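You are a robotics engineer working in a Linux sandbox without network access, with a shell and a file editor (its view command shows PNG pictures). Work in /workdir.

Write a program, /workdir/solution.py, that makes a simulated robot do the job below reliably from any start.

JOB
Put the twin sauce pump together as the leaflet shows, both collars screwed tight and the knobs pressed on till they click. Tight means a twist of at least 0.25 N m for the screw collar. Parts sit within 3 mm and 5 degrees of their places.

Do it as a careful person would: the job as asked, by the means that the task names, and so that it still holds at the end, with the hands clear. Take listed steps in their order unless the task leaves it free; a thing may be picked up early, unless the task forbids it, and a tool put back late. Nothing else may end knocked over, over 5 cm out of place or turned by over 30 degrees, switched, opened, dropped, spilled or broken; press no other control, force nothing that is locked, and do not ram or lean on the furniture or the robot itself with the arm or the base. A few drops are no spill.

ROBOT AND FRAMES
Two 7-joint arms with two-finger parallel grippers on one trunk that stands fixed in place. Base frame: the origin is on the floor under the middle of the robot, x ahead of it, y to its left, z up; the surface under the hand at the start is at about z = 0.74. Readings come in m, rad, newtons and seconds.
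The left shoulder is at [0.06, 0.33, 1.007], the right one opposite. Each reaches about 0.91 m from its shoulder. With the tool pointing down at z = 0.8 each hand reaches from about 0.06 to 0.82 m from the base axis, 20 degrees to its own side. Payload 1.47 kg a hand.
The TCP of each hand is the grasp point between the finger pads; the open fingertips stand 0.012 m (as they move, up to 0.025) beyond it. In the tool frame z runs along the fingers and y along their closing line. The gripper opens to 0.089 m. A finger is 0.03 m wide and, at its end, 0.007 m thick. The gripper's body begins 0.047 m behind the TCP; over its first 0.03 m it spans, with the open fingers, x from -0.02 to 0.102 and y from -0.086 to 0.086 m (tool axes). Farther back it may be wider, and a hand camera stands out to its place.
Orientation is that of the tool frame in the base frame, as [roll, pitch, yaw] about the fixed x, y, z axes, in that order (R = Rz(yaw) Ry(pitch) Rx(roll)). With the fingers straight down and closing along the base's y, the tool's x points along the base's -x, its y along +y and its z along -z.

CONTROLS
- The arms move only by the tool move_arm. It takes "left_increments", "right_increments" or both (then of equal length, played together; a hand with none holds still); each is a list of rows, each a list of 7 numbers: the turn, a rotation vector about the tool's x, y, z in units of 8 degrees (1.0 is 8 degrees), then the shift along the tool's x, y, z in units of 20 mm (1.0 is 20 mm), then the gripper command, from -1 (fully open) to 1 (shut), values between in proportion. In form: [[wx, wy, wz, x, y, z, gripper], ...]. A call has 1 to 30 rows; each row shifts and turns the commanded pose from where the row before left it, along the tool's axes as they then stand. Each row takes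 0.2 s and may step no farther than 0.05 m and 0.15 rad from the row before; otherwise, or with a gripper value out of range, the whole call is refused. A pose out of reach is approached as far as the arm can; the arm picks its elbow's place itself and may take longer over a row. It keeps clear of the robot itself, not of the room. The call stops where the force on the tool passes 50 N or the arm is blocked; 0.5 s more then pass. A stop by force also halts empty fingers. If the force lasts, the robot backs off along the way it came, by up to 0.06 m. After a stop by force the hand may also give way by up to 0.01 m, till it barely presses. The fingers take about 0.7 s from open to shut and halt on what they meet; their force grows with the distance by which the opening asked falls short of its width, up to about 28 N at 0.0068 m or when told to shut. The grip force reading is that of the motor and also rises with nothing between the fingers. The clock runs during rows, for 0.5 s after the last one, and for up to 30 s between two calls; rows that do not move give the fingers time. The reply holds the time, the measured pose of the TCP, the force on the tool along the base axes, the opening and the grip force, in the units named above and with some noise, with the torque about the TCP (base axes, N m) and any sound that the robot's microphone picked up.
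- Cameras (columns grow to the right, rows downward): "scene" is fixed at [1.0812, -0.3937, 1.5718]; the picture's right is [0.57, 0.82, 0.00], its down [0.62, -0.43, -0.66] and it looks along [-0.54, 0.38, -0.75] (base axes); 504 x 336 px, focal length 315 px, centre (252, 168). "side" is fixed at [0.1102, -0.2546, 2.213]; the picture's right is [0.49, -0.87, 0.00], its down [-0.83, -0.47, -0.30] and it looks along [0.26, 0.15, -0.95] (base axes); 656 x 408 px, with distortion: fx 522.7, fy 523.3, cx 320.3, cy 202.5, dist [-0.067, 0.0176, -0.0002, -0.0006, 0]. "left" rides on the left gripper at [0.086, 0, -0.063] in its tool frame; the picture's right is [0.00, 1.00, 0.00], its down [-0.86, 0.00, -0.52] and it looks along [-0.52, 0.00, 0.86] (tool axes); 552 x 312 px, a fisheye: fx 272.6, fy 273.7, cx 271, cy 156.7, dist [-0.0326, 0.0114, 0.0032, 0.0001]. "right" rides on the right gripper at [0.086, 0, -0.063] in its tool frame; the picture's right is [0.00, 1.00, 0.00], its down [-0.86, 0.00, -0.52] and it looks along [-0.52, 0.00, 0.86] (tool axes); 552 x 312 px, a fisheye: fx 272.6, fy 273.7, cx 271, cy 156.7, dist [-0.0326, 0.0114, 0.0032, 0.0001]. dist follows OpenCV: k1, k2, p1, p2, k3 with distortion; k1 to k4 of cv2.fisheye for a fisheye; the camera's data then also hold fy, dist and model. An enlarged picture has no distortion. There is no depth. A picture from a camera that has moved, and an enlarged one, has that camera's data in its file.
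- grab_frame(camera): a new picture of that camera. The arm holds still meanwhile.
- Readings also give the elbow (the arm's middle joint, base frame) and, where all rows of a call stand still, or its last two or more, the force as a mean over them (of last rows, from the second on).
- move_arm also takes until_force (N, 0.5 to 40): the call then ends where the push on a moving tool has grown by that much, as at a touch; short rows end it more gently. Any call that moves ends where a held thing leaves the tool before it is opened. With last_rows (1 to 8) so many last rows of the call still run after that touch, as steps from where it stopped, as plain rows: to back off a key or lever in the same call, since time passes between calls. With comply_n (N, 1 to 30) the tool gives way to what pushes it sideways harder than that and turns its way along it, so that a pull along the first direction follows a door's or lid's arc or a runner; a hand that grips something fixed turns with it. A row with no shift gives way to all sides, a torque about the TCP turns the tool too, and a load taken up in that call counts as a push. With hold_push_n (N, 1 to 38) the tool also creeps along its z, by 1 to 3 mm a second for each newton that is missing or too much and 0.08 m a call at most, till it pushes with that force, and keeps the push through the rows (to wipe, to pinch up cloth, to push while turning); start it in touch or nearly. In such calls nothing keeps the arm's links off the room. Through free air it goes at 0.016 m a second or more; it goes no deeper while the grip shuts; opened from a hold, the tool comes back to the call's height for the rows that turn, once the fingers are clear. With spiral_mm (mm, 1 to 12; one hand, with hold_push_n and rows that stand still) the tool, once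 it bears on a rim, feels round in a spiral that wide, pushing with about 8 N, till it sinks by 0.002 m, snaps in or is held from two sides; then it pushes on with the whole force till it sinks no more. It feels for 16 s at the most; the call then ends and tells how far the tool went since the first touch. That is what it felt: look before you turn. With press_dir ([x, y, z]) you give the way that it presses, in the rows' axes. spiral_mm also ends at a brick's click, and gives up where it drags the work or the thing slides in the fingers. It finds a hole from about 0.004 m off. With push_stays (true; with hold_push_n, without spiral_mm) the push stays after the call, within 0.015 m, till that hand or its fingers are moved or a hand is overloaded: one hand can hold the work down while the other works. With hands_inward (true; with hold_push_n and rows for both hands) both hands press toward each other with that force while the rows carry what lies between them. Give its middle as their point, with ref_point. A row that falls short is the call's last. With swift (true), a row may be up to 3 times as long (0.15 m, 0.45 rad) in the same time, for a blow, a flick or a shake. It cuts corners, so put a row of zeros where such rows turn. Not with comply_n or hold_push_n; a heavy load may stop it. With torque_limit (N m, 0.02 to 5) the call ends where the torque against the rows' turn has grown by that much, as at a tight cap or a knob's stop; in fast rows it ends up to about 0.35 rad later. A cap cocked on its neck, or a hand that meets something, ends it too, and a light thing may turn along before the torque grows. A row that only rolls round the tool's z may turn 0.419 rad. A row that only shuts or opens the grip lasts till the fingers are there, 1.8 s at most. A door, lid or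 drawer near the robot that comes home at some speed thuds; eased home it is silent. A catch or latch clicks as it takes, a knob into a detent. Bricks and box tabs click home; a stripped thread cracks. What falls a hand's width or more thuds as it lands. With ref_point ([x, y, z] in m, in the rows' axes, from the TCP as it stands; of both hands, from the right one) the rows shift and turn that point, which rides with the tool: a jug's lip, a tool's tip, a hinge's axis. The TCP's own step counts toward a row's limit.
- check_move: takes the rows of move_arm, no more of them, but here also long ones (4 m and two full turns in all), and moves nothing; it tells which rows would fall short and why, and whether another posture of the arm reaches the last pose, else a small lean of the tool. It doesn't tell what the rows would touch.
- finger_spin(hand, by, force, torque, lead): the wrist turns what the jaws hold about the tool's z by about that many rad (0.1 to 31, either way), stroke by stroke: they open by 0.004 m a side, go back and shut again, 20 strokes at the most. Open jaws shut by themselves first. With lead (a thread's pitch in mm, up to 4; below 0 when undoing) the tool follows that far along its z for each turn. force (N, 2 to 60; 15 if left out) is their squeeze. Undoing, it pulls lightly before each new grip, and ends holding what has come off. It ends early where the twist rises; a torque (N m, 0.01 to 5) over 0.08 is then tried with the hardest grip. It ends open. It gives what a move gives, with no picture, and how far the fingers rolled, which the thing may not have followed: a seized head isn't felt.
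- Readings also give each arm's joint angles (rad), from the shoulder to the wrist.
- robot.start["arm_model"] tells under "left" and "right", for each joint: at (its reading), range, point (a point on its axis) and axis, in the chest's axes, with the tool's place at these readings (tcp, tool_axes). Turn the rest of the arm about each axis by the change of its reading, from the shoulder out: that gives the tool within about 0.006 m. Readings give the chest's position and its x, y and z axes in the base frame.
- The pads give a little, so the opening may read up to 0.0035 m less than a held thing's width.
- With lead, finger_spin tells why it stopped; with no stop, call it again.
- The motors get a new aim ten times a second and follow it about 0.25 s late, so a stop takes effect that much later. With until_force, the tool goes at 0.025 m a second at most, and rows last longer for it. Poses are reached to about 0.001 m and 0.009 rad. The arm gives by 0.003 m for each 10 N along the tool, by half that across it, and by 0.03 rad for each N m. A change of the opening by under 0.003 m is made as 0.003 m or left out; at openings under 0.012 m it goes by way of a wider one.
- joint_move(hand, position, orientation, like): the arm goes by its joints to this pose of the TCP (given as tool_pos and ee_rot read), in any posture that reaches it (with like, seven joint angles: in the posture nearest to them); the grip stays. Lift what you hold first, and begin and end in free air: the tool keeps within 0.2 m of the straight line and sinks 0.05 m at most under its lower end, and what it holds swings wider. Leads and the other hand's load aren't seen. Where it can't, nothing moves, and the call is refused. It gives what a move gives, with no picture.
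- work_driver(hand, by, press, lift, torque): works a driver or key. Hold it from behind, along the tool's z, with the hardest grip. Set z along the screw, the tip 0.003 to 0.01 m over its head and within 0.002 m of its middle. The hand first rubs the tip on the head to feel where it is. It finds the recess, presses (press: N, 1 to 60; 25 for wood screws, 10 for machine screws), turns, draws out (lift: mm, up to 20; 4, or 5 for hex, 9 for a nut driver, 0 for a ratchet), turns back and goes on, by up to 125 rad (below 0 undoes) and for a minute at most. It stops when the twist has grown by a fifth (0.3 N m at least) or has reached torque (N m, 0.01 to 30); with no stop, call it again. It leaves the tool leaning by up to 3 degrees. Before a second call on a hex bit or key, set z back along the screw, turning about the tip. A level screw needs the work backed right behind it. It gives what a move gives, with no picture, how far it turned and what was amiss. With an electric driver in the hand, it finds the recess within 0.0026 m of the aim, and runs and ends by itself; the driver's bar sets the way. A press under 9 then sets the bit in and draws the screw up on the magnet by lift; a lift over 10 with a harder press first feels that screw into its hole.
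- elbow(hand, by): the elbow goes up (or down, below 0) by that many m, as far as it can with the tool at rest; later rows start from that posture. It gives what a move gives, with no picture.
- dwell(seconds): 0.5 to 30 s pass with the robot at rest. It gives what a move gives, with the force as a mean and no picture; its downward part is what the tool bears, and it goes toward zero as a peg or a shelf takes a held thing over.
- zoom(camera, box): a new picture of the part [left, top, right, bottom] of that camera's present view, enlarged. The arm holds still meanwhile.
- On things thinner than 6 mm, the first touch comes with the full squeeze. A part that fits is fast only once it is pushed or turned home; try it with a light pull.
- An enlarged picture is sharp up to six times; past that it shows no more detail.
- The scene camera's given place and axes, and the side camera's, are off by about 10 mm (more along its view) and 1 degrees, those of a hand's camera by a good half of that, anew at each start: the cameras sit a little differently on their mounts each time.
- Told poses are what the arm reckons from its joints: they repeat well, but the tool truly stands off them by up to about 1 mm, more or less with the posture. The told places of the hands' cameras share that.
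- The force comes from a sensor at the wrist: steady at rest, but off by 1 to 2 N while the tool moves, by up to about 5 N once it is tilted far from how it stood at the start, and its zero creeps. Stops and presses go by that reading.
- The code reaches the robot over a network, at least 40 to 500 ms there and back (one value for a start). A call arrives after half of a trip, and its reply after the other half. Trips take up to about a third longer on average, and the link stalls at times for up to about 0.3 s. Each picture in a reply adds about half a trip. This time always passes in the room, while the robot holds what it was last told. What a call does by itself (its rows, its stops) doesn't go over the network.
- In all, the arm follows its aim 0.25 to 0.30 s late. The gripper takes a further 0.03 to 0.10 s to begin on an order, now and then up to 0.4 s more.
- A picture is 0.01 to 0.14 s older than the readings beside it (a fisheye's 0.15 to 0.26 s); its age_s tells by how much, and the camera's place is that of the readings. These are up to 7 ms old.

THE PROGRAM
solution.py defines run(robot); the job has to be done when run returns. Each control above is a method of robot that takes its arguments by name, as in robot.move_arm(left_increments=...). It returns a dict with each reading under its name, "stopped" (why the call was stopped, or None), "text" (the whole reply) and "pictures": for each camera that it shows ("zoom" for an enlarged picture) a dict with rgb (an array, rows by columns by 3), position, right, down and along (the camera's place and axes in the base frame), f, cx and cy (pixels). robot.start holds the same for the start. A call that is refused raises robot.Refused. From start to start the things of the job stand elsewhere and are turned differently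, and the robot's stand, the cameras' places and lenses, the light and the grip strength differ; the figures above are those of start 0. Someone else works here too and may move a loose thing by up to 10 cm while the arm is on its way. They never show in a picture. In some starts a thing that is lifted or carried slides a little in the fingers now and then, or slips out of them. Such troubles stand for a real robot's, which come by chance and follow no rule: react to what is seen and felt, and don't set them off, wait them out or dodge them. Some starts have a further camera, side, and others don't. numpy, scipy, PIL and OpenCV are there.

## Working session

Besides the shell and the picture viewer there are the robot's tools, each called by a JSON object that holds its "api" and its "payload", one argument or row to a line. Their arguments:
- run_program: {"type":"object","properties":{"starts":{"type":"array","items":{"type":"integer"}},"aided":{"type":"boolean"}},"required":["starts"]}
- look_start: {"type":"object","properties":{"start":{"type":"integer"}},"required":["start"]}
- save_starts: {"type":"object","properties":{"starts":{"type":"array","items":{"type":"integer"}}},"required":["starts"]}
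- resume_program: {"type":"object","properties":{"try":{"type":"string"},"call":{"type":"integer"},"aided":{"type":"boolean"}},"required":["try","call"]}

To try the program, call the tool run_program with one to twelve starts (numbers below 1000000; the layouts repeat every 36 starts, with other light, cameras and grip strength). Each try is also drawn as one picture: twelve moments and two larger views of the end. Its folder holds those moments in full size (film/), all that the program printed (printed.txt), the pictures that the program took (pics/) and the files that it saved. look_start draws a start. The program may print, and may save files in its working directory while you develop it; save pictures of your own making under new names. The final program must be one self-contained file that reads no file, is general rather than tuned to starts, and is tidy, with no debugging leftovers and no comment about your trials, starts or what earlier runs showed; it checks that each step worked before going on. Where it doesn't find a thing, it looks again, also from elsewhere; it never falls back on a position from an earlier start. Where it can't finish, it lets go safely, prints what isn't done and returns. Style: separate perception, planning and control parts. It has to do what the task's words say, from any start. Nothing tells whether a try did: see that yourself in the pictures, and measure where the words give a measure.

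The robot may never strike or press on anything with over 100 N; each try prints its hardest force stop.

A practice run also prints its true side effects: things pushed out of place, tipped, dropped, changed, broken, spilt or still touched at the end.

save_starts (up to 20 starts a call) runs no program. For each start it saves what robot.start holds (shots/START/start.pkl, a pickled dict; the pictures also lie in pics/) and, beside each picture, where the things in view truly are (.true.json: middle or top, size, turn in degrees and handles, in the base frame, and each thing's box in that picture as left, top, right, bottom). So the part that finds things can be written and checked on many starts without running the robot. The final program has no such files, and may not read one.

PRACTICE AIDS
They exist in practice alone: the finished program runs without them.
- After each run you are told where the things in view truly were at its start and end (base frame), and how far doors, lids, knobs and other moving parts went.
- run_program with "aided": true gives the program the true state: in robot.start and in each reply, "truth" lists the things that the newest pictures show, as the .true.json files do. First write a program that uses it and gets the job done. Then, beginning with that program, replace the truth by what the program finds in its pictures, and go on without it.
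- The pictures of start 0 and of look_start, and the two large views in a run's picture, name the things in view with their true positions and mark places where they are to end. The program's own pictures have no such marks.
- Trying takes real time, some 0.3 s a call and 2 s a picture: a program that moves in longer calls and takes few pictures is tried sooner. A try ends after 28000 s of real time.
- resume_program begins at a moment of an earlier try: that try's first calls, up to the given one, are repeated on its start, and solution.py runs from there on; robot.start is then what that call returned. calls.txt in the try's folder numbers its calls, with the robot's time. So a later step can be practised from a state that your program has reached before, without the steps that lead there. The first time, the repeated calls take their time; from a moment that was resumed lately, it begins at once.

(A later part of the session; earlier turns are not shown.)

```bash
cd /workdir; cat src/h_motion.py src/i_grasp.py
```

```text
# ======================================================================================
# Planning: postures, routes and viewpoints
# ======================================================================================

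SWIVELS = np.array([0.0, 0.35, 0.7, 1.0, -0.35])
LINK_MARGIN = 15 * MM
TRAVEL_MARGIN = 20 * MM


@dataclass(frozen=True)
class Space:
    """The room as one arm meets it."""
    kinematics: Kinematics
    prisms: np.ndarray
    other_arm: np.ndarray  # Spheres.
    floor: float  # The least height to travel at.

    def widened(self, margin):
        return replace(self, prisms=self.prisms + (0, 0, 0, 0, 0, margin, 0))

    def including(self, prisms):
        return replace(self, prisms=np.vstack([self.prisms, prisms]))

    def clearance(self, centres, radii):
        low, high = centres.reshape(-1, 3).min(0), centres.reshape(-1, 3).max(0)
        reach = self.prisms[:, 3:6].sum(1, keepdims=True) + 0.12
        near = ((self.prisms[:, :2] + reach > low[:2]) & (self.prisms[:, :2] - reach < high[:2])).all(1)
        return (prism_distance(self.prisms[near & (self.prisms[:, 6] > low[2] - 0.12)], centres) - radii).min(-1)

    def gap_to_other_arm(self, centres, radii):
        others = self.other_arm[self.other_arm[:, 3] > 0.01]
        apart = (cdist(centres.reshape(-1, 3), others[:, :3]) - others[:, 3]).min(1)
        return (apart.reshape(centres.shape[:-1]) - radii).min(-1) - 0.02

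    def hand_clearance(self, poses, spheres):
        return self.clearance(transform(poses, spheres[:, :3]), spheres[:, 3])

    def hover_clearance(self, poses, spheres):
        centres, radii = transform(poses, spheres[:, :3]), spheres[:, 3]
        return np.minimum(self.clearance(centres, radii), (centres[..., 2] - radii).min(-1) - self.floor)

    def arm_clearance(self, joints):
        links = self.kinematics.link_spheres(joints)
        return np.minimum(self.clearance(*links), self.gap_to_other_arm(*links))

    def postures(self, paths):
        """For short paths of poses, one a row: the best joint angles along each, and their cost."""
        count, length = paths.shape[:2]
        joints, cost = np.zeros((count, length, 7)), np.full(count, np.inf)
        stretch = self.kinematics.stretch(paths).min(1)
        within = np.flatnonzero(stretch > 8 * MM)
        for swivel in SWIVELS:
            within = within[cost[within] > 0.4 * abs(swivel)]
            if not len(within):
                break
            tried, reached = self.kinematics.inverse(paths[within].reshape(-1, 4, 4), swivel)
            tried = tried.reshape(-1, length, 7)
            gap, slack = self.arm_clearance(tried).min(1), self.kinematics.slack(tried).min(1)
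            smooth = np.abs(np.diff(tried[..., 3:], axis=1)).max((1, 2), initial=0) < 1.5
            price = 0.4 * abs(swivel) + 2 * shortfall(gap, 0.07) ** 2 + shortfall(slack, 0.35)
            better = reached.reshape(-1, length).all(1) & smooth & (gap > LINK_MARGIN) & (price < cost[within])
            joints[within[better]], cost[within[better]] = tried[better], price[better]
        return joints, cost + shortfall(stretch, 0.035)

    def travel_clearance(self, joints, spheres):
        poses = self.kinematics.forward(joints)[2]
        to_other_arm = self.gap_to_other_arm(transform(poses, spheres[:, :3]), spheres[:, 3])
        return np.minimum.reduce([self.hover_clearance(poses, spheres), to_other_arm, self.arm_clearance(joints)])

    def is_free(self, first, last, spheres):
        """Whether the joints can go evenly from one posture to the other."""
        joints = np.linspace(first, last, 8 + int(np.abs(last - first).max() / 0.06))
        places = self.kinematics.forward(joints)[2][:, :3, 3]
        detour = np.linalg.norm(places - np.linspace(places[0], places[-1], len(places)), axis=1).max()
        if detour > 0.16 or places[:, 2].min() < places[[0, -1], 2].min() - 0.04:
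            return False
        gaps = self.travel_clearance(joints, spheres)
        return gaps.min() > min(TRAVEL_MARGIN, gaps[[0, -1]].min() - 2 * MM)

    def route(self, first, last, spheres):
        """Postures that lead from the first to the last through free air, or None."""
        if self.is_free(first, last, spheres):
            return [last]
        nodes = np.vstack([first, last, self.waypoints(first, last, spheres)])
        lengths = np.linalg.norm((nodes[:, None] - nodes) * [1, 1, 1, 1, 0.5, 0.5, 0.2], axis=-1) + 0.3
        checked = set()
        for _ in range(400):
            distance, towards = dijkstra(lengths, indices=1, return_predecessors=True)
            if np.isinf(distance[0]):
                break
            chain = [0]
            while chain[-1] != 1:
                chain.append(towards[chain[-1]])
            for a, b in zip(chain, chain[1:]):
                if (a, b) not in checked and not self.is_free(nodes[a], nodes[b], spheres):
                    lengths[a, b] = lengths[b, a] = 0
                    break
                checked.add((a, b))
            else:
                return list(nodes[chain[1:]])
        return None

    def waypoints(self, first, last, spheres):
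        """Free postures above both ends of a route, drawn in toward the shoulder by various amounts."""
        poses = []
        for end in self.kinematics.forward(np.array([first, last]))[2]:
            inward = unit((self.kinematics.shoulder + (0.2, -0.15 * self.kinematics.outward, 0) - end[:3, 3]) * (1, 1, 0))
            for rise, pull, spin in itertools.product((0.03, 0.08, 0.16, 0.26), (0, 0.06, 0.16), (0, -1.5, 1.5)):
                poses.append(frame(end[:3, 3] + rise * UP + pull * inward, turn(UP, spin) @ end[:3, :3]))
        joints, cost = self.postures(np.array(poses)[:, None])
        joints = joints[np.isfinite(cost), 0]
        return joints[self.travel_clearance(joints, spheres) > TRAVEL_MARGIN] if len(joints) else joints

    def viewpoint(self, target, yaw, lean, distance):
        """The posture nearest to the wished one from which the camera sees the target, past open fingers."""
        changes = np.array(list(itertools.product(np.arange(-60, 61, 15), (-8, 0, 8, 16, 24), (0.8, 0.9, 1, 1.2))))
        rotations = pointing_down(yaw + changes[:, 0] * DEG, lean + changes[:, 1] * DEG)
        sight = CAMERA_POSE[:3, 3] + distance * changes[:, 2:] * (turn(LEFT, 10 * DEG - CAMERA_PITCH) @ UP)
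        poses = frame(target - (rotations @ sight[..., None])[..., 0], rotations)
        joints, cost = self.postures(poses[:, None])
        cost += np.abs(changes - (0, 0, 1)) @ (1 / 40, 1 / 20, 4)
        cost[self.travel_clearance(joints[:, 0], gripper_spheres(FULL_OPENING)) < TRAVEL_MARGIN] = np.inf
        return joints[cost.argmin(), 0] if np.isfinite(cost.min()) else None

    def overhead(self, target, near):
        """A posture, like the near one, in which the camera stands straight over the target."""
        stances = np.array(list(itertools.product(np.arange(0, 360, 20) * DEG, (0, 0.2, 0.4, 0.6), (0.13, 0.16, 0.19))))
        rotations = pointing_down(stances[:, 0], stances[:, 1])
        poses = frame(target + stances[:, 2:] * UP - rotations @ CAMERA_POSE[:3, 3], rotations)
        joints, cost = self.postures(poses[:, None])
        cost += np.linalg.norm(joints[:, 0] - near, axis=1)
        cost[self.travel_clearance(joints[:, 0], gripper_spheres(0.04)) < TRAVEL_MARGIN] = np.inf
        return joints[cost.argmin(), 0] if np.isfinite(cost.min()) else None


def shortfall(value, wanted):
    """0 where the value is at least the wanted one, rising to 1 as it falls to zero."""
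    return np.clip(1 - value / wanted, 0, 1)


# ======================================================================================
# Planning: grasps
# ======================================================================================

LEANS = np.array([0, 10, 20, 30, 40, -10, -20]) * DEG
HEADING_STEP = 10 * DEG
LONGEST_STROKE = 150 * DEG
FINGER_GAPS = np.array([9, 4.5]) * MM
ROOM_COSTS = ((1.2 * MM, np.inf), (3.5 * MM, 2.0), (7 * MM, 0.6))  # The cost of having less room beside the fingers.
LIFTS = np.array([0.05, 0.07, 0.09, 0.11, 0.135, 0.16, 0.2, 0.24])
WAY_IN = 50 * MM


@dataclass(frozen=True, eq=False)
class Hold:
    """One way to have a part between the pads, told in the part's frame."""
    kind: Kind
    tool: np.ndarray
    way: np.ndarray  # The direction from which the hand comes.
    width: float
    cost: float

    def spheres(self, opening):
        """Spheres that cover the hand and the part, in the tool frame."""
        return np.vstack([gripper_spheres(opening), place_spheres(self.kind.husk, np.linalg.inv(self.tool))])


@dataclass
class Approach:
    """The way to a pose of the hand: from a hover posture to a ready pose, and from there straight in."""
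    hold: Hold
    hand: np.ndarray
    way: np.ndarray
    hover: np.ndarray
    opening: float
    cost: float
    lift: float = 0.0  # Lifted by this much, hand and part are clear to travel.
    stroke: float = 0.0  # How far the hand is free to turn clockwise.

    @property
    def ready(self):
        return frame(WAY_IN * self.way) @ self.hand

    @property
    def part(self):
        return self.hand @ np.linalg.inv(self.hold.tool)

    def moved(self, motion):
        return replace(self, hand=motion @ self.hand, way=motion[:3, :3] @ self.way)


@dataclass
class Leg:
    """Where one arm takes a part, and where it brings it."""
    side: str
    pick: Approach
    place: Approach

    @property
    def cost(self):
        return self.pick.hold.cost + self.pick.cost + self.place.cost


@dataclass
class Plan:
    thing: Thing
    seat: Seat
    legs: list

    @property
    def cost(self):
        return sum(leg.cost for leg in self.legs)


@functools.cache
def fitting_holds(kind):
    """The holds in which a part can be fitted. A leaning hand takes it near the pads' low corner."""
    handling, holds = HANDLING[kind], []
    for (x, y, heading), lean in itertools.product(handling.sites, LEANS):
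        aside = np.clip(30 * MM * np.sin(lean), -7 * MM, 7 * MM)
        height = handling.lowest + (15 * MM - abs(aside)) * abs(np.sin(lean))
        rotation = pointing_down(heading, lean)
        tool = frame((x, y, height) - rotation @ (-aside, 0, fingertip(handling.width)), rotation)
        cost = (lean / 0.6) ** 2 * (1 if lean > 0 else 5) + 0.3 * (x != 0) + 0.4 * (kind is LID) * abs(np.cos(heading))
        holds.append(Hold(kind, tool, UP, handling.width, cost))
    return holds


def like_turns(kind):
    """The turns that leave a part the same, clockwise."""
    turns = upright(yaw=-np.arange(0, 2 * np.pi - 0.01, 2 * np.pi / kind.symmetry if kind.symmetry else HEADING_STEP))
    return np.vstack([turns, turns @ SPRING_END_FOR_END]) if kind is SPRING else turns


def openings(width):
    return np.minimum(width + 2 * FINGER_GAPS, FULL_OPENING)


def finger_room(space, hands, width):
    """The cost of the room that the fingers have at each pose, and their best opening for going in or coming out."""
    costs = np.zeros((len(FINGER_GAPS), len(hands)))
    for cost, opening in zip(costs, openings(width)):
        spheres = gripper_spheres(opening)
        for margin, price in ROOM_COSTS:
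            cost[(cost == 0) & (space.widened(margin).hand_clearance(hands, spheres) < 0)] = price
    costs[1] += 0.05
    return costs.min(0), openings(width)[costs.argmin(0)]


def slant_cost(space, own, hands, ways, width):
    """The cost of going in at a slant; the space lacks the part's own prisms."""
    spheres = gripper_spheres(openings(width)[1])
    gap = np.minimum.reduce([space.hand_clearance(hands, np.vstack([spheres, gripper_spheres(width)])),
                             space.hand_clearance(frame(WAY_IN / 2 * ways) @ hands, spheres),
                             space.including(own).hand_clearance(frame(WAY_IN * ways) @ hands, spheres)])
    return np.where(gap > 1.5 * MM, shortfall(gap, 4 * MM) + (1 + hands[:, 2, 2]) + 2 * np.abs(hands[:, 2, 1]), np.inf)


def free_strokes(usable):
    """For each heading in each row: how far the hand can turn on clockwise through usable headings."""
    ahead = np.array([np.roll(usable, -k, axis=1) for k in range(round(LONGEST_STROKE / HEADING_STEP) + 1)])
    return (np.cumprod(ahead, axis=0).sum(0) - 1) * HEADING_STEP


def approaches(space, pose, holds, fitting=False, own=NO_PRISMS):
    """For each hold that allows one, the best approach to a part at the pose. Given its own prisms, it may lie anyhow."""
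    kind, handling = holds[0].kind, HANDLING[holds[0].kind]
    levelled = pose if kind.symmetry else pose @ upright(yaw=np.arctan2(pose[2, 1], pose[2, 0]))
    parts = levelled @ like_turns(kind)
    hands = np.concatenate([parts @ hold.tool for hold in holds])
    ways = np.concatenate([parts[:, :3, :3] @ hold.way for hold in holds])
    hold_of, widths = (np.repeat(values, len(parts)) for values in (range(len(holds)), [hold.width for hold in holds]))
    opening, lift, stroke = np.zeros((3, len(hands)))
    cost = np.where((space.kinematics.stretch(hands) > 0) & (hands[:, 2, 2] < -0.2) & (np.abs(hands[:, 2, 1]) < 0.75), 0, np.inf)
    for width in np.unique(widths[np.isfinite(cost)]):
        usable = np.isfinite(cost) & (widths == width)
        cost[usable], opening[usable] = finger_room(space, hands[usable], width)
        if len(own):
            cost[usable] += slant_cost(space, own, hands[usable], ways[usable], width)
    tops = np.stack([frame(WAY_IN * ways * (1, 1, 0)) @ hands, hands] if len(own) else [hands], 1)
    least_lift = handling.entry - handling.release + 40 * MM if fitting else 0
    for i in np.unique(hold_of[np.isfinite(cost)]):
        usable = np.flatnonzero(np.isfinite(cost) & (hold_of == i))
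        gaps = space.including(own).hover_clearance(raised(tops[usable][:, :, None], LIFTS), holds[i].spheres(opening[usable].max()))
        clear = (gaps.min(1) > 22 * MM) & (LIFTS >= least_lift)
        lift[usable] = LIFTS[clear.argmax(1)]
        cost[usable[~clear.any(1)]] = np.inf
    usable, hovers = np.flatnonzero(np.isfinite(cost)), np.zeros((len(hands), 7))
    if len(usable):
        joints, posture_cost = space.postures(np.concatenate([raised(tops[usable], lift[usable, None]), hands[usable, None]], 1))
        hovers[usable], cost[usable] = joints[:, 0], cost[usable] + posture_cost
    if fitting and kind is COLLAR:
        stroke = free_strokes(cost.reshape(len(holds), -1) < 2.5).ravel()
        cost += np.where(stroke > 25 * DEG, 3 * shortfall(stroke, LONGEST_STROKE), np.inf)
    best = cost.reshape(len(holds), -1).argmin(1) + len(parts) * np.arange(len(holds))
    return {hold: Approach(hold, hands[i], ways[i], hovers[i], opening[i], cost[i], lift[i], stroke[i])
            for hold, i in zip(holds, best) if np.isfinite(cost[i])}


def ways_to_fit(space, seat):
    return approaches(space, raised(seat.pose, HANDLING[seat.kind].release), fitting_holds(seat.kind), fitting=True)


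def way_to_set_down(space, hold, spots):
    """An approach to the first of the spots that allows one, or None."""
    found = (approaches(space, upright(spot, yaw), [hold]) for spot in spots for yaw in np.arange(4) * 90 * DEG)
    return next((approach[hold] for approach in found if approach), None)


def direct_plan(spaces, things, seats):
    """The plan for one arm that is cheapest together with the best one that it leaves for the other seat; or None."""
    holds, best = fitting_holds(things[0].kind), {}
    for side, space in spaces.items():
        picks = {thing: approaches(space, thing.pose, holds, own=NO_PRISMS if thing.stands else thing.prisms) for thing in things}
        places = {seat: ways_to_fit(space, seat) for seat in seats if any(picks.values())}
        for thing, seat, hold in itertools.product(things, places, holds):
            if hold in picks[thing] and hold in places[seat]:
                plan = Plan(thing, seat, [Leg(side, picks[thing][hold], places[seat][hold])])
                best[thing, seat] = min(plan, best.get((thing, seat), plan), key=lambda p: p.cost)

    def total(plan):
        rest = [other.cost for other in best.values() if other.thing is not plan.thing and other.seat is not plan.seat]
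        return 1.01 * plan.cost + min(rest, default=100)
    return min(best.values(), key=total, default=None)
```

```bash
cd /workdir; cat src/j_relay.py src/k_control.py src/l_cell.py src/n_job.py
```

```text
# ======================================================================================
# Planning: one hand takes a part up as it lies and hands it to the other
# ======================================================================================

PAD_PLACES = np.array(list(itertools.product((0, -10, 10), (12, 4, 22)))) * MM  # Aside of the pad's middle, and back from its tip.
MEETING_PLACES = np.array(list(itertools.product((0.34, 0.44), (0,), (1.03, 1.13))))
STAND_OFF = 90 * MM
HAND_GAP = 2.5 * MM


@functools.cache
def pinches(kind):
    """Holds from all sides, in which the hand meets the part with its pads alone."""
    holds = []
    for site, closing, width in PINCHES[kind]:
        site, width = np.multiply(site, MM), width * MM
        shut, coming = gripper_spheres(width), swept(gripper_spheres(openings(width)[1]), -UP)
        sides = (closing, -closing) if kind.symmetry else (closing,)
        for along, across, (aside, depth) in itertools.product(ring_round(closing, 24), sides, PAD_PLACES):
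            rotation = np.c_[np.cross(across, along), across, along]
            tool = frame(site - rotation @ (aside, 0, fingertip(width) - depth), rotation)
            if all((body_distance(kind.bodies, transform(tool, spheres[:, :3])) - spheres[:, 3]).min() > gap
                   for spheres, gap in ((shut, -1.2 * MM), (coming, 1 * MM))):
                cost = (abs(aside) + abs(depth - 12 * MM)) / 0.03 + np.linalg.norm(site - kind.middle) / 0.1
                holds.append(Hold(kind, tool, -along, width, cost))
    return holds


def swept(spheres, way):
    return np.vstack([spheres + (*(back * way), 0) for back in (0, 12 * MM, 30 * MM)])


def best_turn(pinch, hold):
    """The turn about the part that keeps a hand in the hold farthest from one in the pinch, and the gap between them."""
    giver, taker = (np.vstack([place_spheres(gripper_spheres(each.width), each.tool),
                               swept(place_spheres(gripper_spheres(openings(each.width)[1]), each.tool), each.way)])
                    for each in (pinch, hold))
    turns = like_turns(hold.kind)
    gaps = [(cdist(giver[:, :3], transform(spin, taker[:, :3])) - giver[:, 3:] - taker[:, 3]).min() for spin in turns]
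    return turns[np.argmax(gaps)], max(gaps)


def meeting(spaces, pick, place, spin):
    """Legs for the giving and the taking arm that meet in the air before the robot, or None."""
    (giver, giver_space), (taker, taker_space) = spaces
    tools, ways = (pick.hold.tool, spin @ place.hold.tool), (pick.hold.way, spin[:3, :3] @ place.hold.way)
    facing = axes_round(-giver_space.kinematics.outward * LEFT) @ axes_round(tools[0][:3, 2] - tools[1][:3, 2]).T
    rotations = turn(UP, np.array([[0], [-25], [25]]) * DEG) @ turn(LEFT, np.arange(10, 360, 30) * DEG) @ facing
    parts = frame(MEETING_PLACES[:, None, None], rotations).reshape(-1, 4, 4) @ frame(-(tools[0] + tools[1])[:3, 3] / 2)
    postures, cost = [], 0
    for space, approach, tool, way in zip((giver_space, taker_space), (pick, place), tools, ways):
        paths = parts[:, None] @ frame(np.outer((STAND_OFF, 0), way)) @ tool
        joints, price = space.postures(paths)
        price[space.hover_clearance(paths, approach.hold.spheres(FULL_OPENING)).min(1) < 30 * MM] = np.inf
        postures.append(joints)
        cost += price + 0.15 * np.linalg.norm(joints[:, 1] - approach.hover, axis=1)
    for i in np.argsort(cost)[:min(4, np.isfinite(cost).sum())]:
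        if (giver_space.route(pick.hover, postures[0][i, 1], pick.hold.spheres(pick.hold.width))
                and taker_space.route(postures[1][i, 1], place.hover, place.hold.spheres(place.hold.width))):
            offer, take = (Approach(hold, parts[i] @ tool, parts[i, :3, :3] @ way, hover, openings(hold.width)[1], 0.0)
                           for hold, tool, way, hover in zip((pick.hold, place.hold), tools, ways, (postures[0][i, 1], postures[1][i, 0])))
            return [Leg(giver, pick, offer), Leg(taker, take, place)]
    return None


def relay_plan(spaces, thing, seats):
    """A plan with a hand-over, for a part that no arm can both take up and fit; or None."""
    options = []
    for giver, taker in itertools.permutations(spaces):
        picks = approaches(spaces[giver], thing.pose, pinches(thing.kind), own=thing.prisms).values()
        places = [(seat, place) for seat in seats if picks for place in ways_to_fit(spaces[taker], seat).values()]
        places.sort(key=lambda pair: pair[1].hold.cost + pair[1].cost)
        options += [(pick.hold.cost + pick.cost + place.hold.cost + place.cost, (giver, taker), seat, pick, place)
                    for pick in picks for seat, place in places[:5]]
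    roomy = []
    for cost, sides, seat, pick, place in sorted(options, key=lambda option: option[0])[:800]:
        spin, gap = best_turn(pick.hold, place.hold)
        if gap > HAND_GAP:
            roomy.append((cost + 3 * shortfall(gap, 10 * MM), sides, seat, pick, place, spin))
        if len(roomy) == 60:
            break
    for _, sides, seat, *ends in sorted(roomy, key=lambda option: option[0])[:12]:
        if legs := meeting([(side, spaces[side]) for side in sides], *ends):
            return Plan(thing, seat, legs)
    return None


def make_plan(spaces_without, things, seats):
    """A plan that brings one of the things to one of the seats, or None."""
    plan = direct_plan(spaces_without(things[0] if len(things) == 1 else None), things, seats)
    for thing in things:
        plan = plan or relay_plan(spaces_without(thing), thing, seats)
    return plan


# ======================================================================================
# Control
# ======================================================================================

NO_LOAD = np.zeros((0, 4))


class Link:
    """The connection to the robot; it keeps the newest readings."""

    def __init__(self, robot):
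        self.robot, self.readings = robot, dict(robot.start)

    def call(self, control, **arguments):
        try:
            reply = getattr(self.robot, control)(**arguments)
        except self.robot.Refused as refusal:
            raise Trouble(f"{control} was refused: {refusal}") from refusal
        self.readings.update(reply)
        return reply


class Arm:
    """One arm with its gripper and camera. Rows are relative, so the commanded pose is tracked here."""

    def __init__(self, link, side):
        self.link, self.side = link, side
        self.kinematics = Kinematics(link.readings, side)
        self.camera = Camera(link.readings["pictures"][side])
        self.aim = self.pose
        self.asked_opening = self.opening
        self.load = NO_LOAD  # Points over the part that it holds, in the tool frame.

    def reading(self, name):
        return np.array(self.link.readings[f"{self.side}_{name}"], float)

    @property
    def pose(self):
        return frame(self.reading("tool_pos"), Rotation.from_euler("xyz", self.reading("ee_rot")).as_matrix())

    @property
    def eye(self):
        return (self.pose @ CAMERA_POSE)[:3, 3]

    @property
    def joints(self):
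        return self.reading("joint angles")

    @property
    def opening(self):
        return float(self.reading("opening"))

    def spheres(self):
        return np.vstack([np.column_stack(self.kinematics.link_spheres(self.joints)),
                          place_spheres(gripper_spheres(self.opening), self.pose)])

    def hand_spheres(self):
        return np.vstack([gripper_spheres(self.opening), self.load])

    def bulk(self):
        """Spheres that cover the arm and what it holds."""
        return np.vstack([self.spheres(), place_spheres(self.load + (0, 0, 0, 12 * MM), self.pose)])

    def rows(self, poses):
        """Rows that lead through the poses, and where they end. The robot takes shifts in whole tenths of a millimetre."""
        rows, aim, grip = [], self.aim, np.clip(1 - 2 * self.asked_opening / FULL_OPENING, -1, 1)
        for pose in poses:
            step = np.linalg.inv(aim) @ pose
            rotation, shift = np.round(rotation_vector(step[:3, :3]), 4), np.round(step[:3, 3], 4)
            rows.append(np.r_[rotation / (8 * DEG), shift / 0.02, grip].tolist())
            aim = aim @ frame(shift, rotation_matrix(rotation))
        return rows, aim

    def follow(self, poses, **options):
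        """Moves through the poses, one a row, and returns the last reply; a stop ends the move."""
        for first in range(0, len(poses), 30):
            rows, aim = self.rows(poses[first:first + 30])
            reply = self.link.call("move_arm", **{f"{self.side}_increments": rows}, **options)
            self.aim = self.pose if reply["stopped"] else aim
            if reply["stopped"]:
                break
        return reply

    def move(self, target, step=0.02, **options):
        """Moves in a straight line, by at most step a row."""
        shift = target[:3, 3] - self.aim[:3, 3]
        rotation = rotation_vector(self.aim[:3, :3].T @ target[:3, :3])
        count = int(max(np.linalg.norm(shift) / step, np.linalg.norm(rotation) / 0.1)) + 1
        parts = np.arange(1, count + 1)[:, None] / count
        return self.follow(frame(self.aim[:3, 3] + parts * shift, self.aim[:3, :3] @ rotation_matrix(parts * rotation)), **options)

    def set_opening(self, opening):
        self.asked_opening = opening
        return self.follow([self.aim])

    def swing(self, joints):
        """Goes by the joints to a posture."""
        pose = self.kinematics.forward(joints)[2]
        angles = Rotation.from_matrix(pose[:3, :3]).as_euler("xyz")
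        reply = self.link.call("joint_move", hand=self.side, position=pose[:3, 3].tolist(),
                               orientation=angles.tolist(), like=joints.tolist())
        self.aim = self.pose if reply["stopped"] else pose
        return reply

    def photograph(self, points, hidden_by):
        reply = self.link.call("zoom", camera=self.side, box=self.camera.zoom_box(self.pose, points))
        return Picture(reply["pictures"]["zoom"], self.camera, hidden_by)

    def rest(self, seconds=0.5):
        return self.link.call("dwell", seconds=seconds)


class Cell:
    """Both arms in their room: free moves and pictures."""

    def __init__(self, robot):
        self.link = Link(robot)
        self.arms = {side: Arm(self.link, side) for side in ("left", "right")}
        self.scene = Scene([Picture(robot.start["pictures"][side], arm.camera, self.spheres()) for side, arm in self.arms.items()])
        self.parked = {}  # The spheres of each arm where it waits.
        self.at_work = set()

    def other(self, arm):
        return self.arms["right" if arm.side == "left" else "left"]

    def nearer_arm(self, point):
        return self.arms["left" if point[1] > 0.03 else "right"]

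    def spheres(self):
        return np.vstack([arm.spheres() for arm in self.arms.values()])

    def space(self, arm, without=None):
        other = self.other(arm)
        return Space(arm.kinematics, self.scene.prisms(without), self.parked.get(other, other.spheres()), self.scene.ceiling())

    def spaces(self, without):
        return {side: self.space(arm, without) for side, arm in self.arms.items()}

    def travel(self, arm, joints, settle=True, alone=True):
        """Takes the arm through free air to a posture; if alone, once the other arm is out of its way."""
        if alone and self.other(arm) in self.at_work:
            self.park(self.other(arm))
        route = replace(self.space(arm), other_arm=self.other(arm).bulk()).route(arm.joints, joints, arm.hand_spheres())
        if route is None:
            raise NoRoute("there is no free route for the arm")
        self.at_work.add(arm)
        for posture in route:
            expect_free(arm.swing(posture))
        if settle:
            arm.rest()

    def park(self, arm):
        outward = arm.kinematics.outward
        poses = frame((0.30, 0.27 if outward > 0 else -0.36, 1.18), pointing_down(outward * np.array([90, 120, 150]) * DEG, 0))
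        joints, cost = self.space(arm).postures(poses[:, None])
        self.travel(arm, joints[cost.argmin(), 0], settle=False, alone=False)
        self.parked[arm] = arm.spheres()
        self.at_work.remove(arm)

    def close_up(self, arm, points, margin=12 * MM):
        return arm.photograph(np.vstack([points + margin * axis for axis in (AHEAD, -AHEAD, LEFT, -LEFT)]), self.spheres())

    def views(self, arm, target, radius, stances):
        """Pictures of the target from each yaw, lean and distance that the arm can come near to."""
        pictures = []
        for yaw, lean, distance in stances:
            joints = self.space(arm).viewpoint(target, arm.kinematics.outward * yaw * DEG, lean * DEG, distance)
            if joints is not None:
                with contextlib.suppress(NoRoute):
                    self.travel(arm, joints)
                    pictures.append(arm.photograph(target + radius * ring_round(target - arm.eye, 12), self.spheres()))
        return pictures


def expect_free(reply):
    if reply["stopped"]:
        raise Trouble(f"a free move was stopped: {reply['stopped']}")


# ======================================================================================
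# The job
# ======================================================================================

# Yaw, lean and distance of the hand camera.
OVERVIEWS = ((200, 10, 0.5), (100, 0, 0.5), (20, 0, 0.5))
STAND_VIEWS = ((200, 10, 0.42), (270, 0, 0.30), (170, 25, 0.26), (90, -10, 0.26), (20, 0, 0.32))
WIDE_VIEWS = ((-35, 0, 0.48), (40, 0, 0.48), (120, 0, 0.48), (190, 15, 0.48))
NEAR_VIEWS = ((0, 0, 0.36), (80, 0, 0.36), (160, 10, 0.36), (240, 10, 0.36))
FRONT_VIEWS = ((60, 0, 0.42), (160, 0, 0.42))
CLOSE_STANCES = ((0, -5), (85, -5), (170, 0), (255, 0))
OTHER_VIEWS = ((0, 0, 0.42), (80, 0, 0.42), (160, 10, 0.42), (240, 10, 0.42))
MOST_TROUBLES = 8  # In one step.


def survey(cell):
    """Calibrates both hand cameras on the stand and finds everything on the table."""
    scene, pictures, stands = cell.scene, [], []
    middle = np.array([*scene.table.mean(0), TABLE_HEIGHT + 0.02])
    for side in ("right", "left"):
        cell.park(cell.arms[side])
    for arm in cell.arms.values():
        wide, stand = [], None
        for stance in OVERVIEWS:
            wide += cell.views(arm, middle - 0.04 * AHEAD, 0.32, [stance])
            stand = find_stand(wide[-1], scene.table) if wide else None
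            if stand is not None:
                break
        else:
            raise Trouble("the stand is nowhere to be seen")
        close = cell.views(arm, stand[:3, 3] + 0.02 * UP, 0.15, STAND_VIEWS)
        wide += cell.views(arm, middle + (-0.05, 0.28 * arm.kinematics.outward, 0), 0.34, WIDE_VIEWS)
        wide += cell.views(arm, middle - 0.2 * AHEAD, 0.26, FRONT_VIEWS)
        stands.append(calibrate(arm.camera, stand, close, wide))
        pictures += wide
    cell.park(arm)
    scene.table, scene.height = find_table(pictures, TABLE_HEIGHT), np.mean(stands, 0)[2, 3]
    scene.things.append(Thing(STAND, upright((*np.mean(stands, 0)[:2, 3], scene.height), yaw_of(stands[0])), assembled=True))
    scene.update(pictures)
    for kind in scene.missing():
        look_again(cell, kind)


def look_again(cell, kind, last_seen=None):
    """Looks for a missing thing of the kind: round the place where it was last seen, then all over the table."""
    scene = cell.scene
    middle = np.array([*scene.table.mean(0), scene.height + 0.02])
    spots = [(middle + (x, y, 0), 0.26, OTHER_VIEWS) for x, y in ((-0.05, 0.3), (-0.17, 0), (-0.05, -0.3))]
    if last_seen is not None:
        place = np.array([*last_seen[:2], scene.height + 0.04])
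        spots = [(place, 0.18, NEAR_VIEWS)] + sorted(spots, key=lambda spot: np.linalg.norm(spot[0] - place))
    for target, radius, stances in spots:
        if kind not in scene.missing():
            return
        pictures, known = cell.views(cell.nearer_arm(target), target, radius, stances), scene.all(kind)
        scene.update(pictures)
        for thing in scene.all(kind):
            if thing not in known and kind.bodies:
                examine(cell, thing)
        for thing in scene.glimpses(kind, pictures)[:2] if kind in scene.missing() and kind.bodies else ():
            if kind in scene.missing():
                scene.things.append(thing)
                examine(cell, thing)


def examine(cell, thing):
    """Looks closely, from several sides, whether a part is there and how it lies."""
    radius = thing.kind.radius + 0.015
    stances = [(yaw, lean, max(0.24, 2.6 * radius)) for yaw, lean in CLOSE_STANCES]
    cell.scene.recognise(thing, cell.views(cell.nearer_arm(thing.middle), thing.middle, radius, stances))


def next_transfer(cell, seats, last_seen):
    """Plans how to fill one of the seats. A part that has fallen or was moved is found again and taken from where it is."""
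    scene, kind = cell.scene, seats[0].kind
    least_support = FAINT_SUPPORT if kind in scene.missing() else CLEAR_SUPPORT
    look_again(cell, kind, last_seen)
    things = scene.loose(kind)
    if not things:
        raise Trouble(f"no {kind.name} was found")
    astray = [thing for thing in things if not thing.stands or thing.position[2] > scene.height + 0.03]
    plan = make_plan(cell.spaces, astray[:1] or things, [seat for seat in seats if seat.kind is kind])
    if plan is None:
        scene.things.remove((astray or things)[0])
        raise Trouble(f"there is no way to bring the {kind.name} to its place")
    return Transfer(cell, plan, least_support)


def fill(cell, seats):
    """Does one step of the leaflet, with new tries after troubles."""
    patience, last_seen = MOST_TROUBLES, None
    while empty := [seat for seat in seats if seat.thing is None]:
        transfer = None
        try:
            transfer = next_transfer(cell, empty, last_seen)
            transfer.run()
        except Trouble as trouble:
            print(f"Trouble: {trouble}")
            patience -= 1 if transfer else 3
            last_seen = transfer.abandon() if transfer else last_seen
            if patience < 0 or (transfer and transfer.fastened):
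                raise


def run(robot):
    cell, steps = Cell(robot), leaflet_steps(None)
    try:
        survey(cell)
        steps = leaflet_steps(cell.scene.all(STAND)[0])
        for seats in steps:
            fill(cell, seats)
    except Trouble as trouble:
        print(f"Giving up: {trouble}")
    for arm in list(cell.at_work):
        with contextlib.suppress(Trouble):
            cell.park(arm)
    left_over = [seat.kind.name for seats in steps for seat in seats if seat.thing is None]
    print(f"Not done, still to be fitted: {', '.join(left_over)}" if left_over else "The pump is put together.")
```

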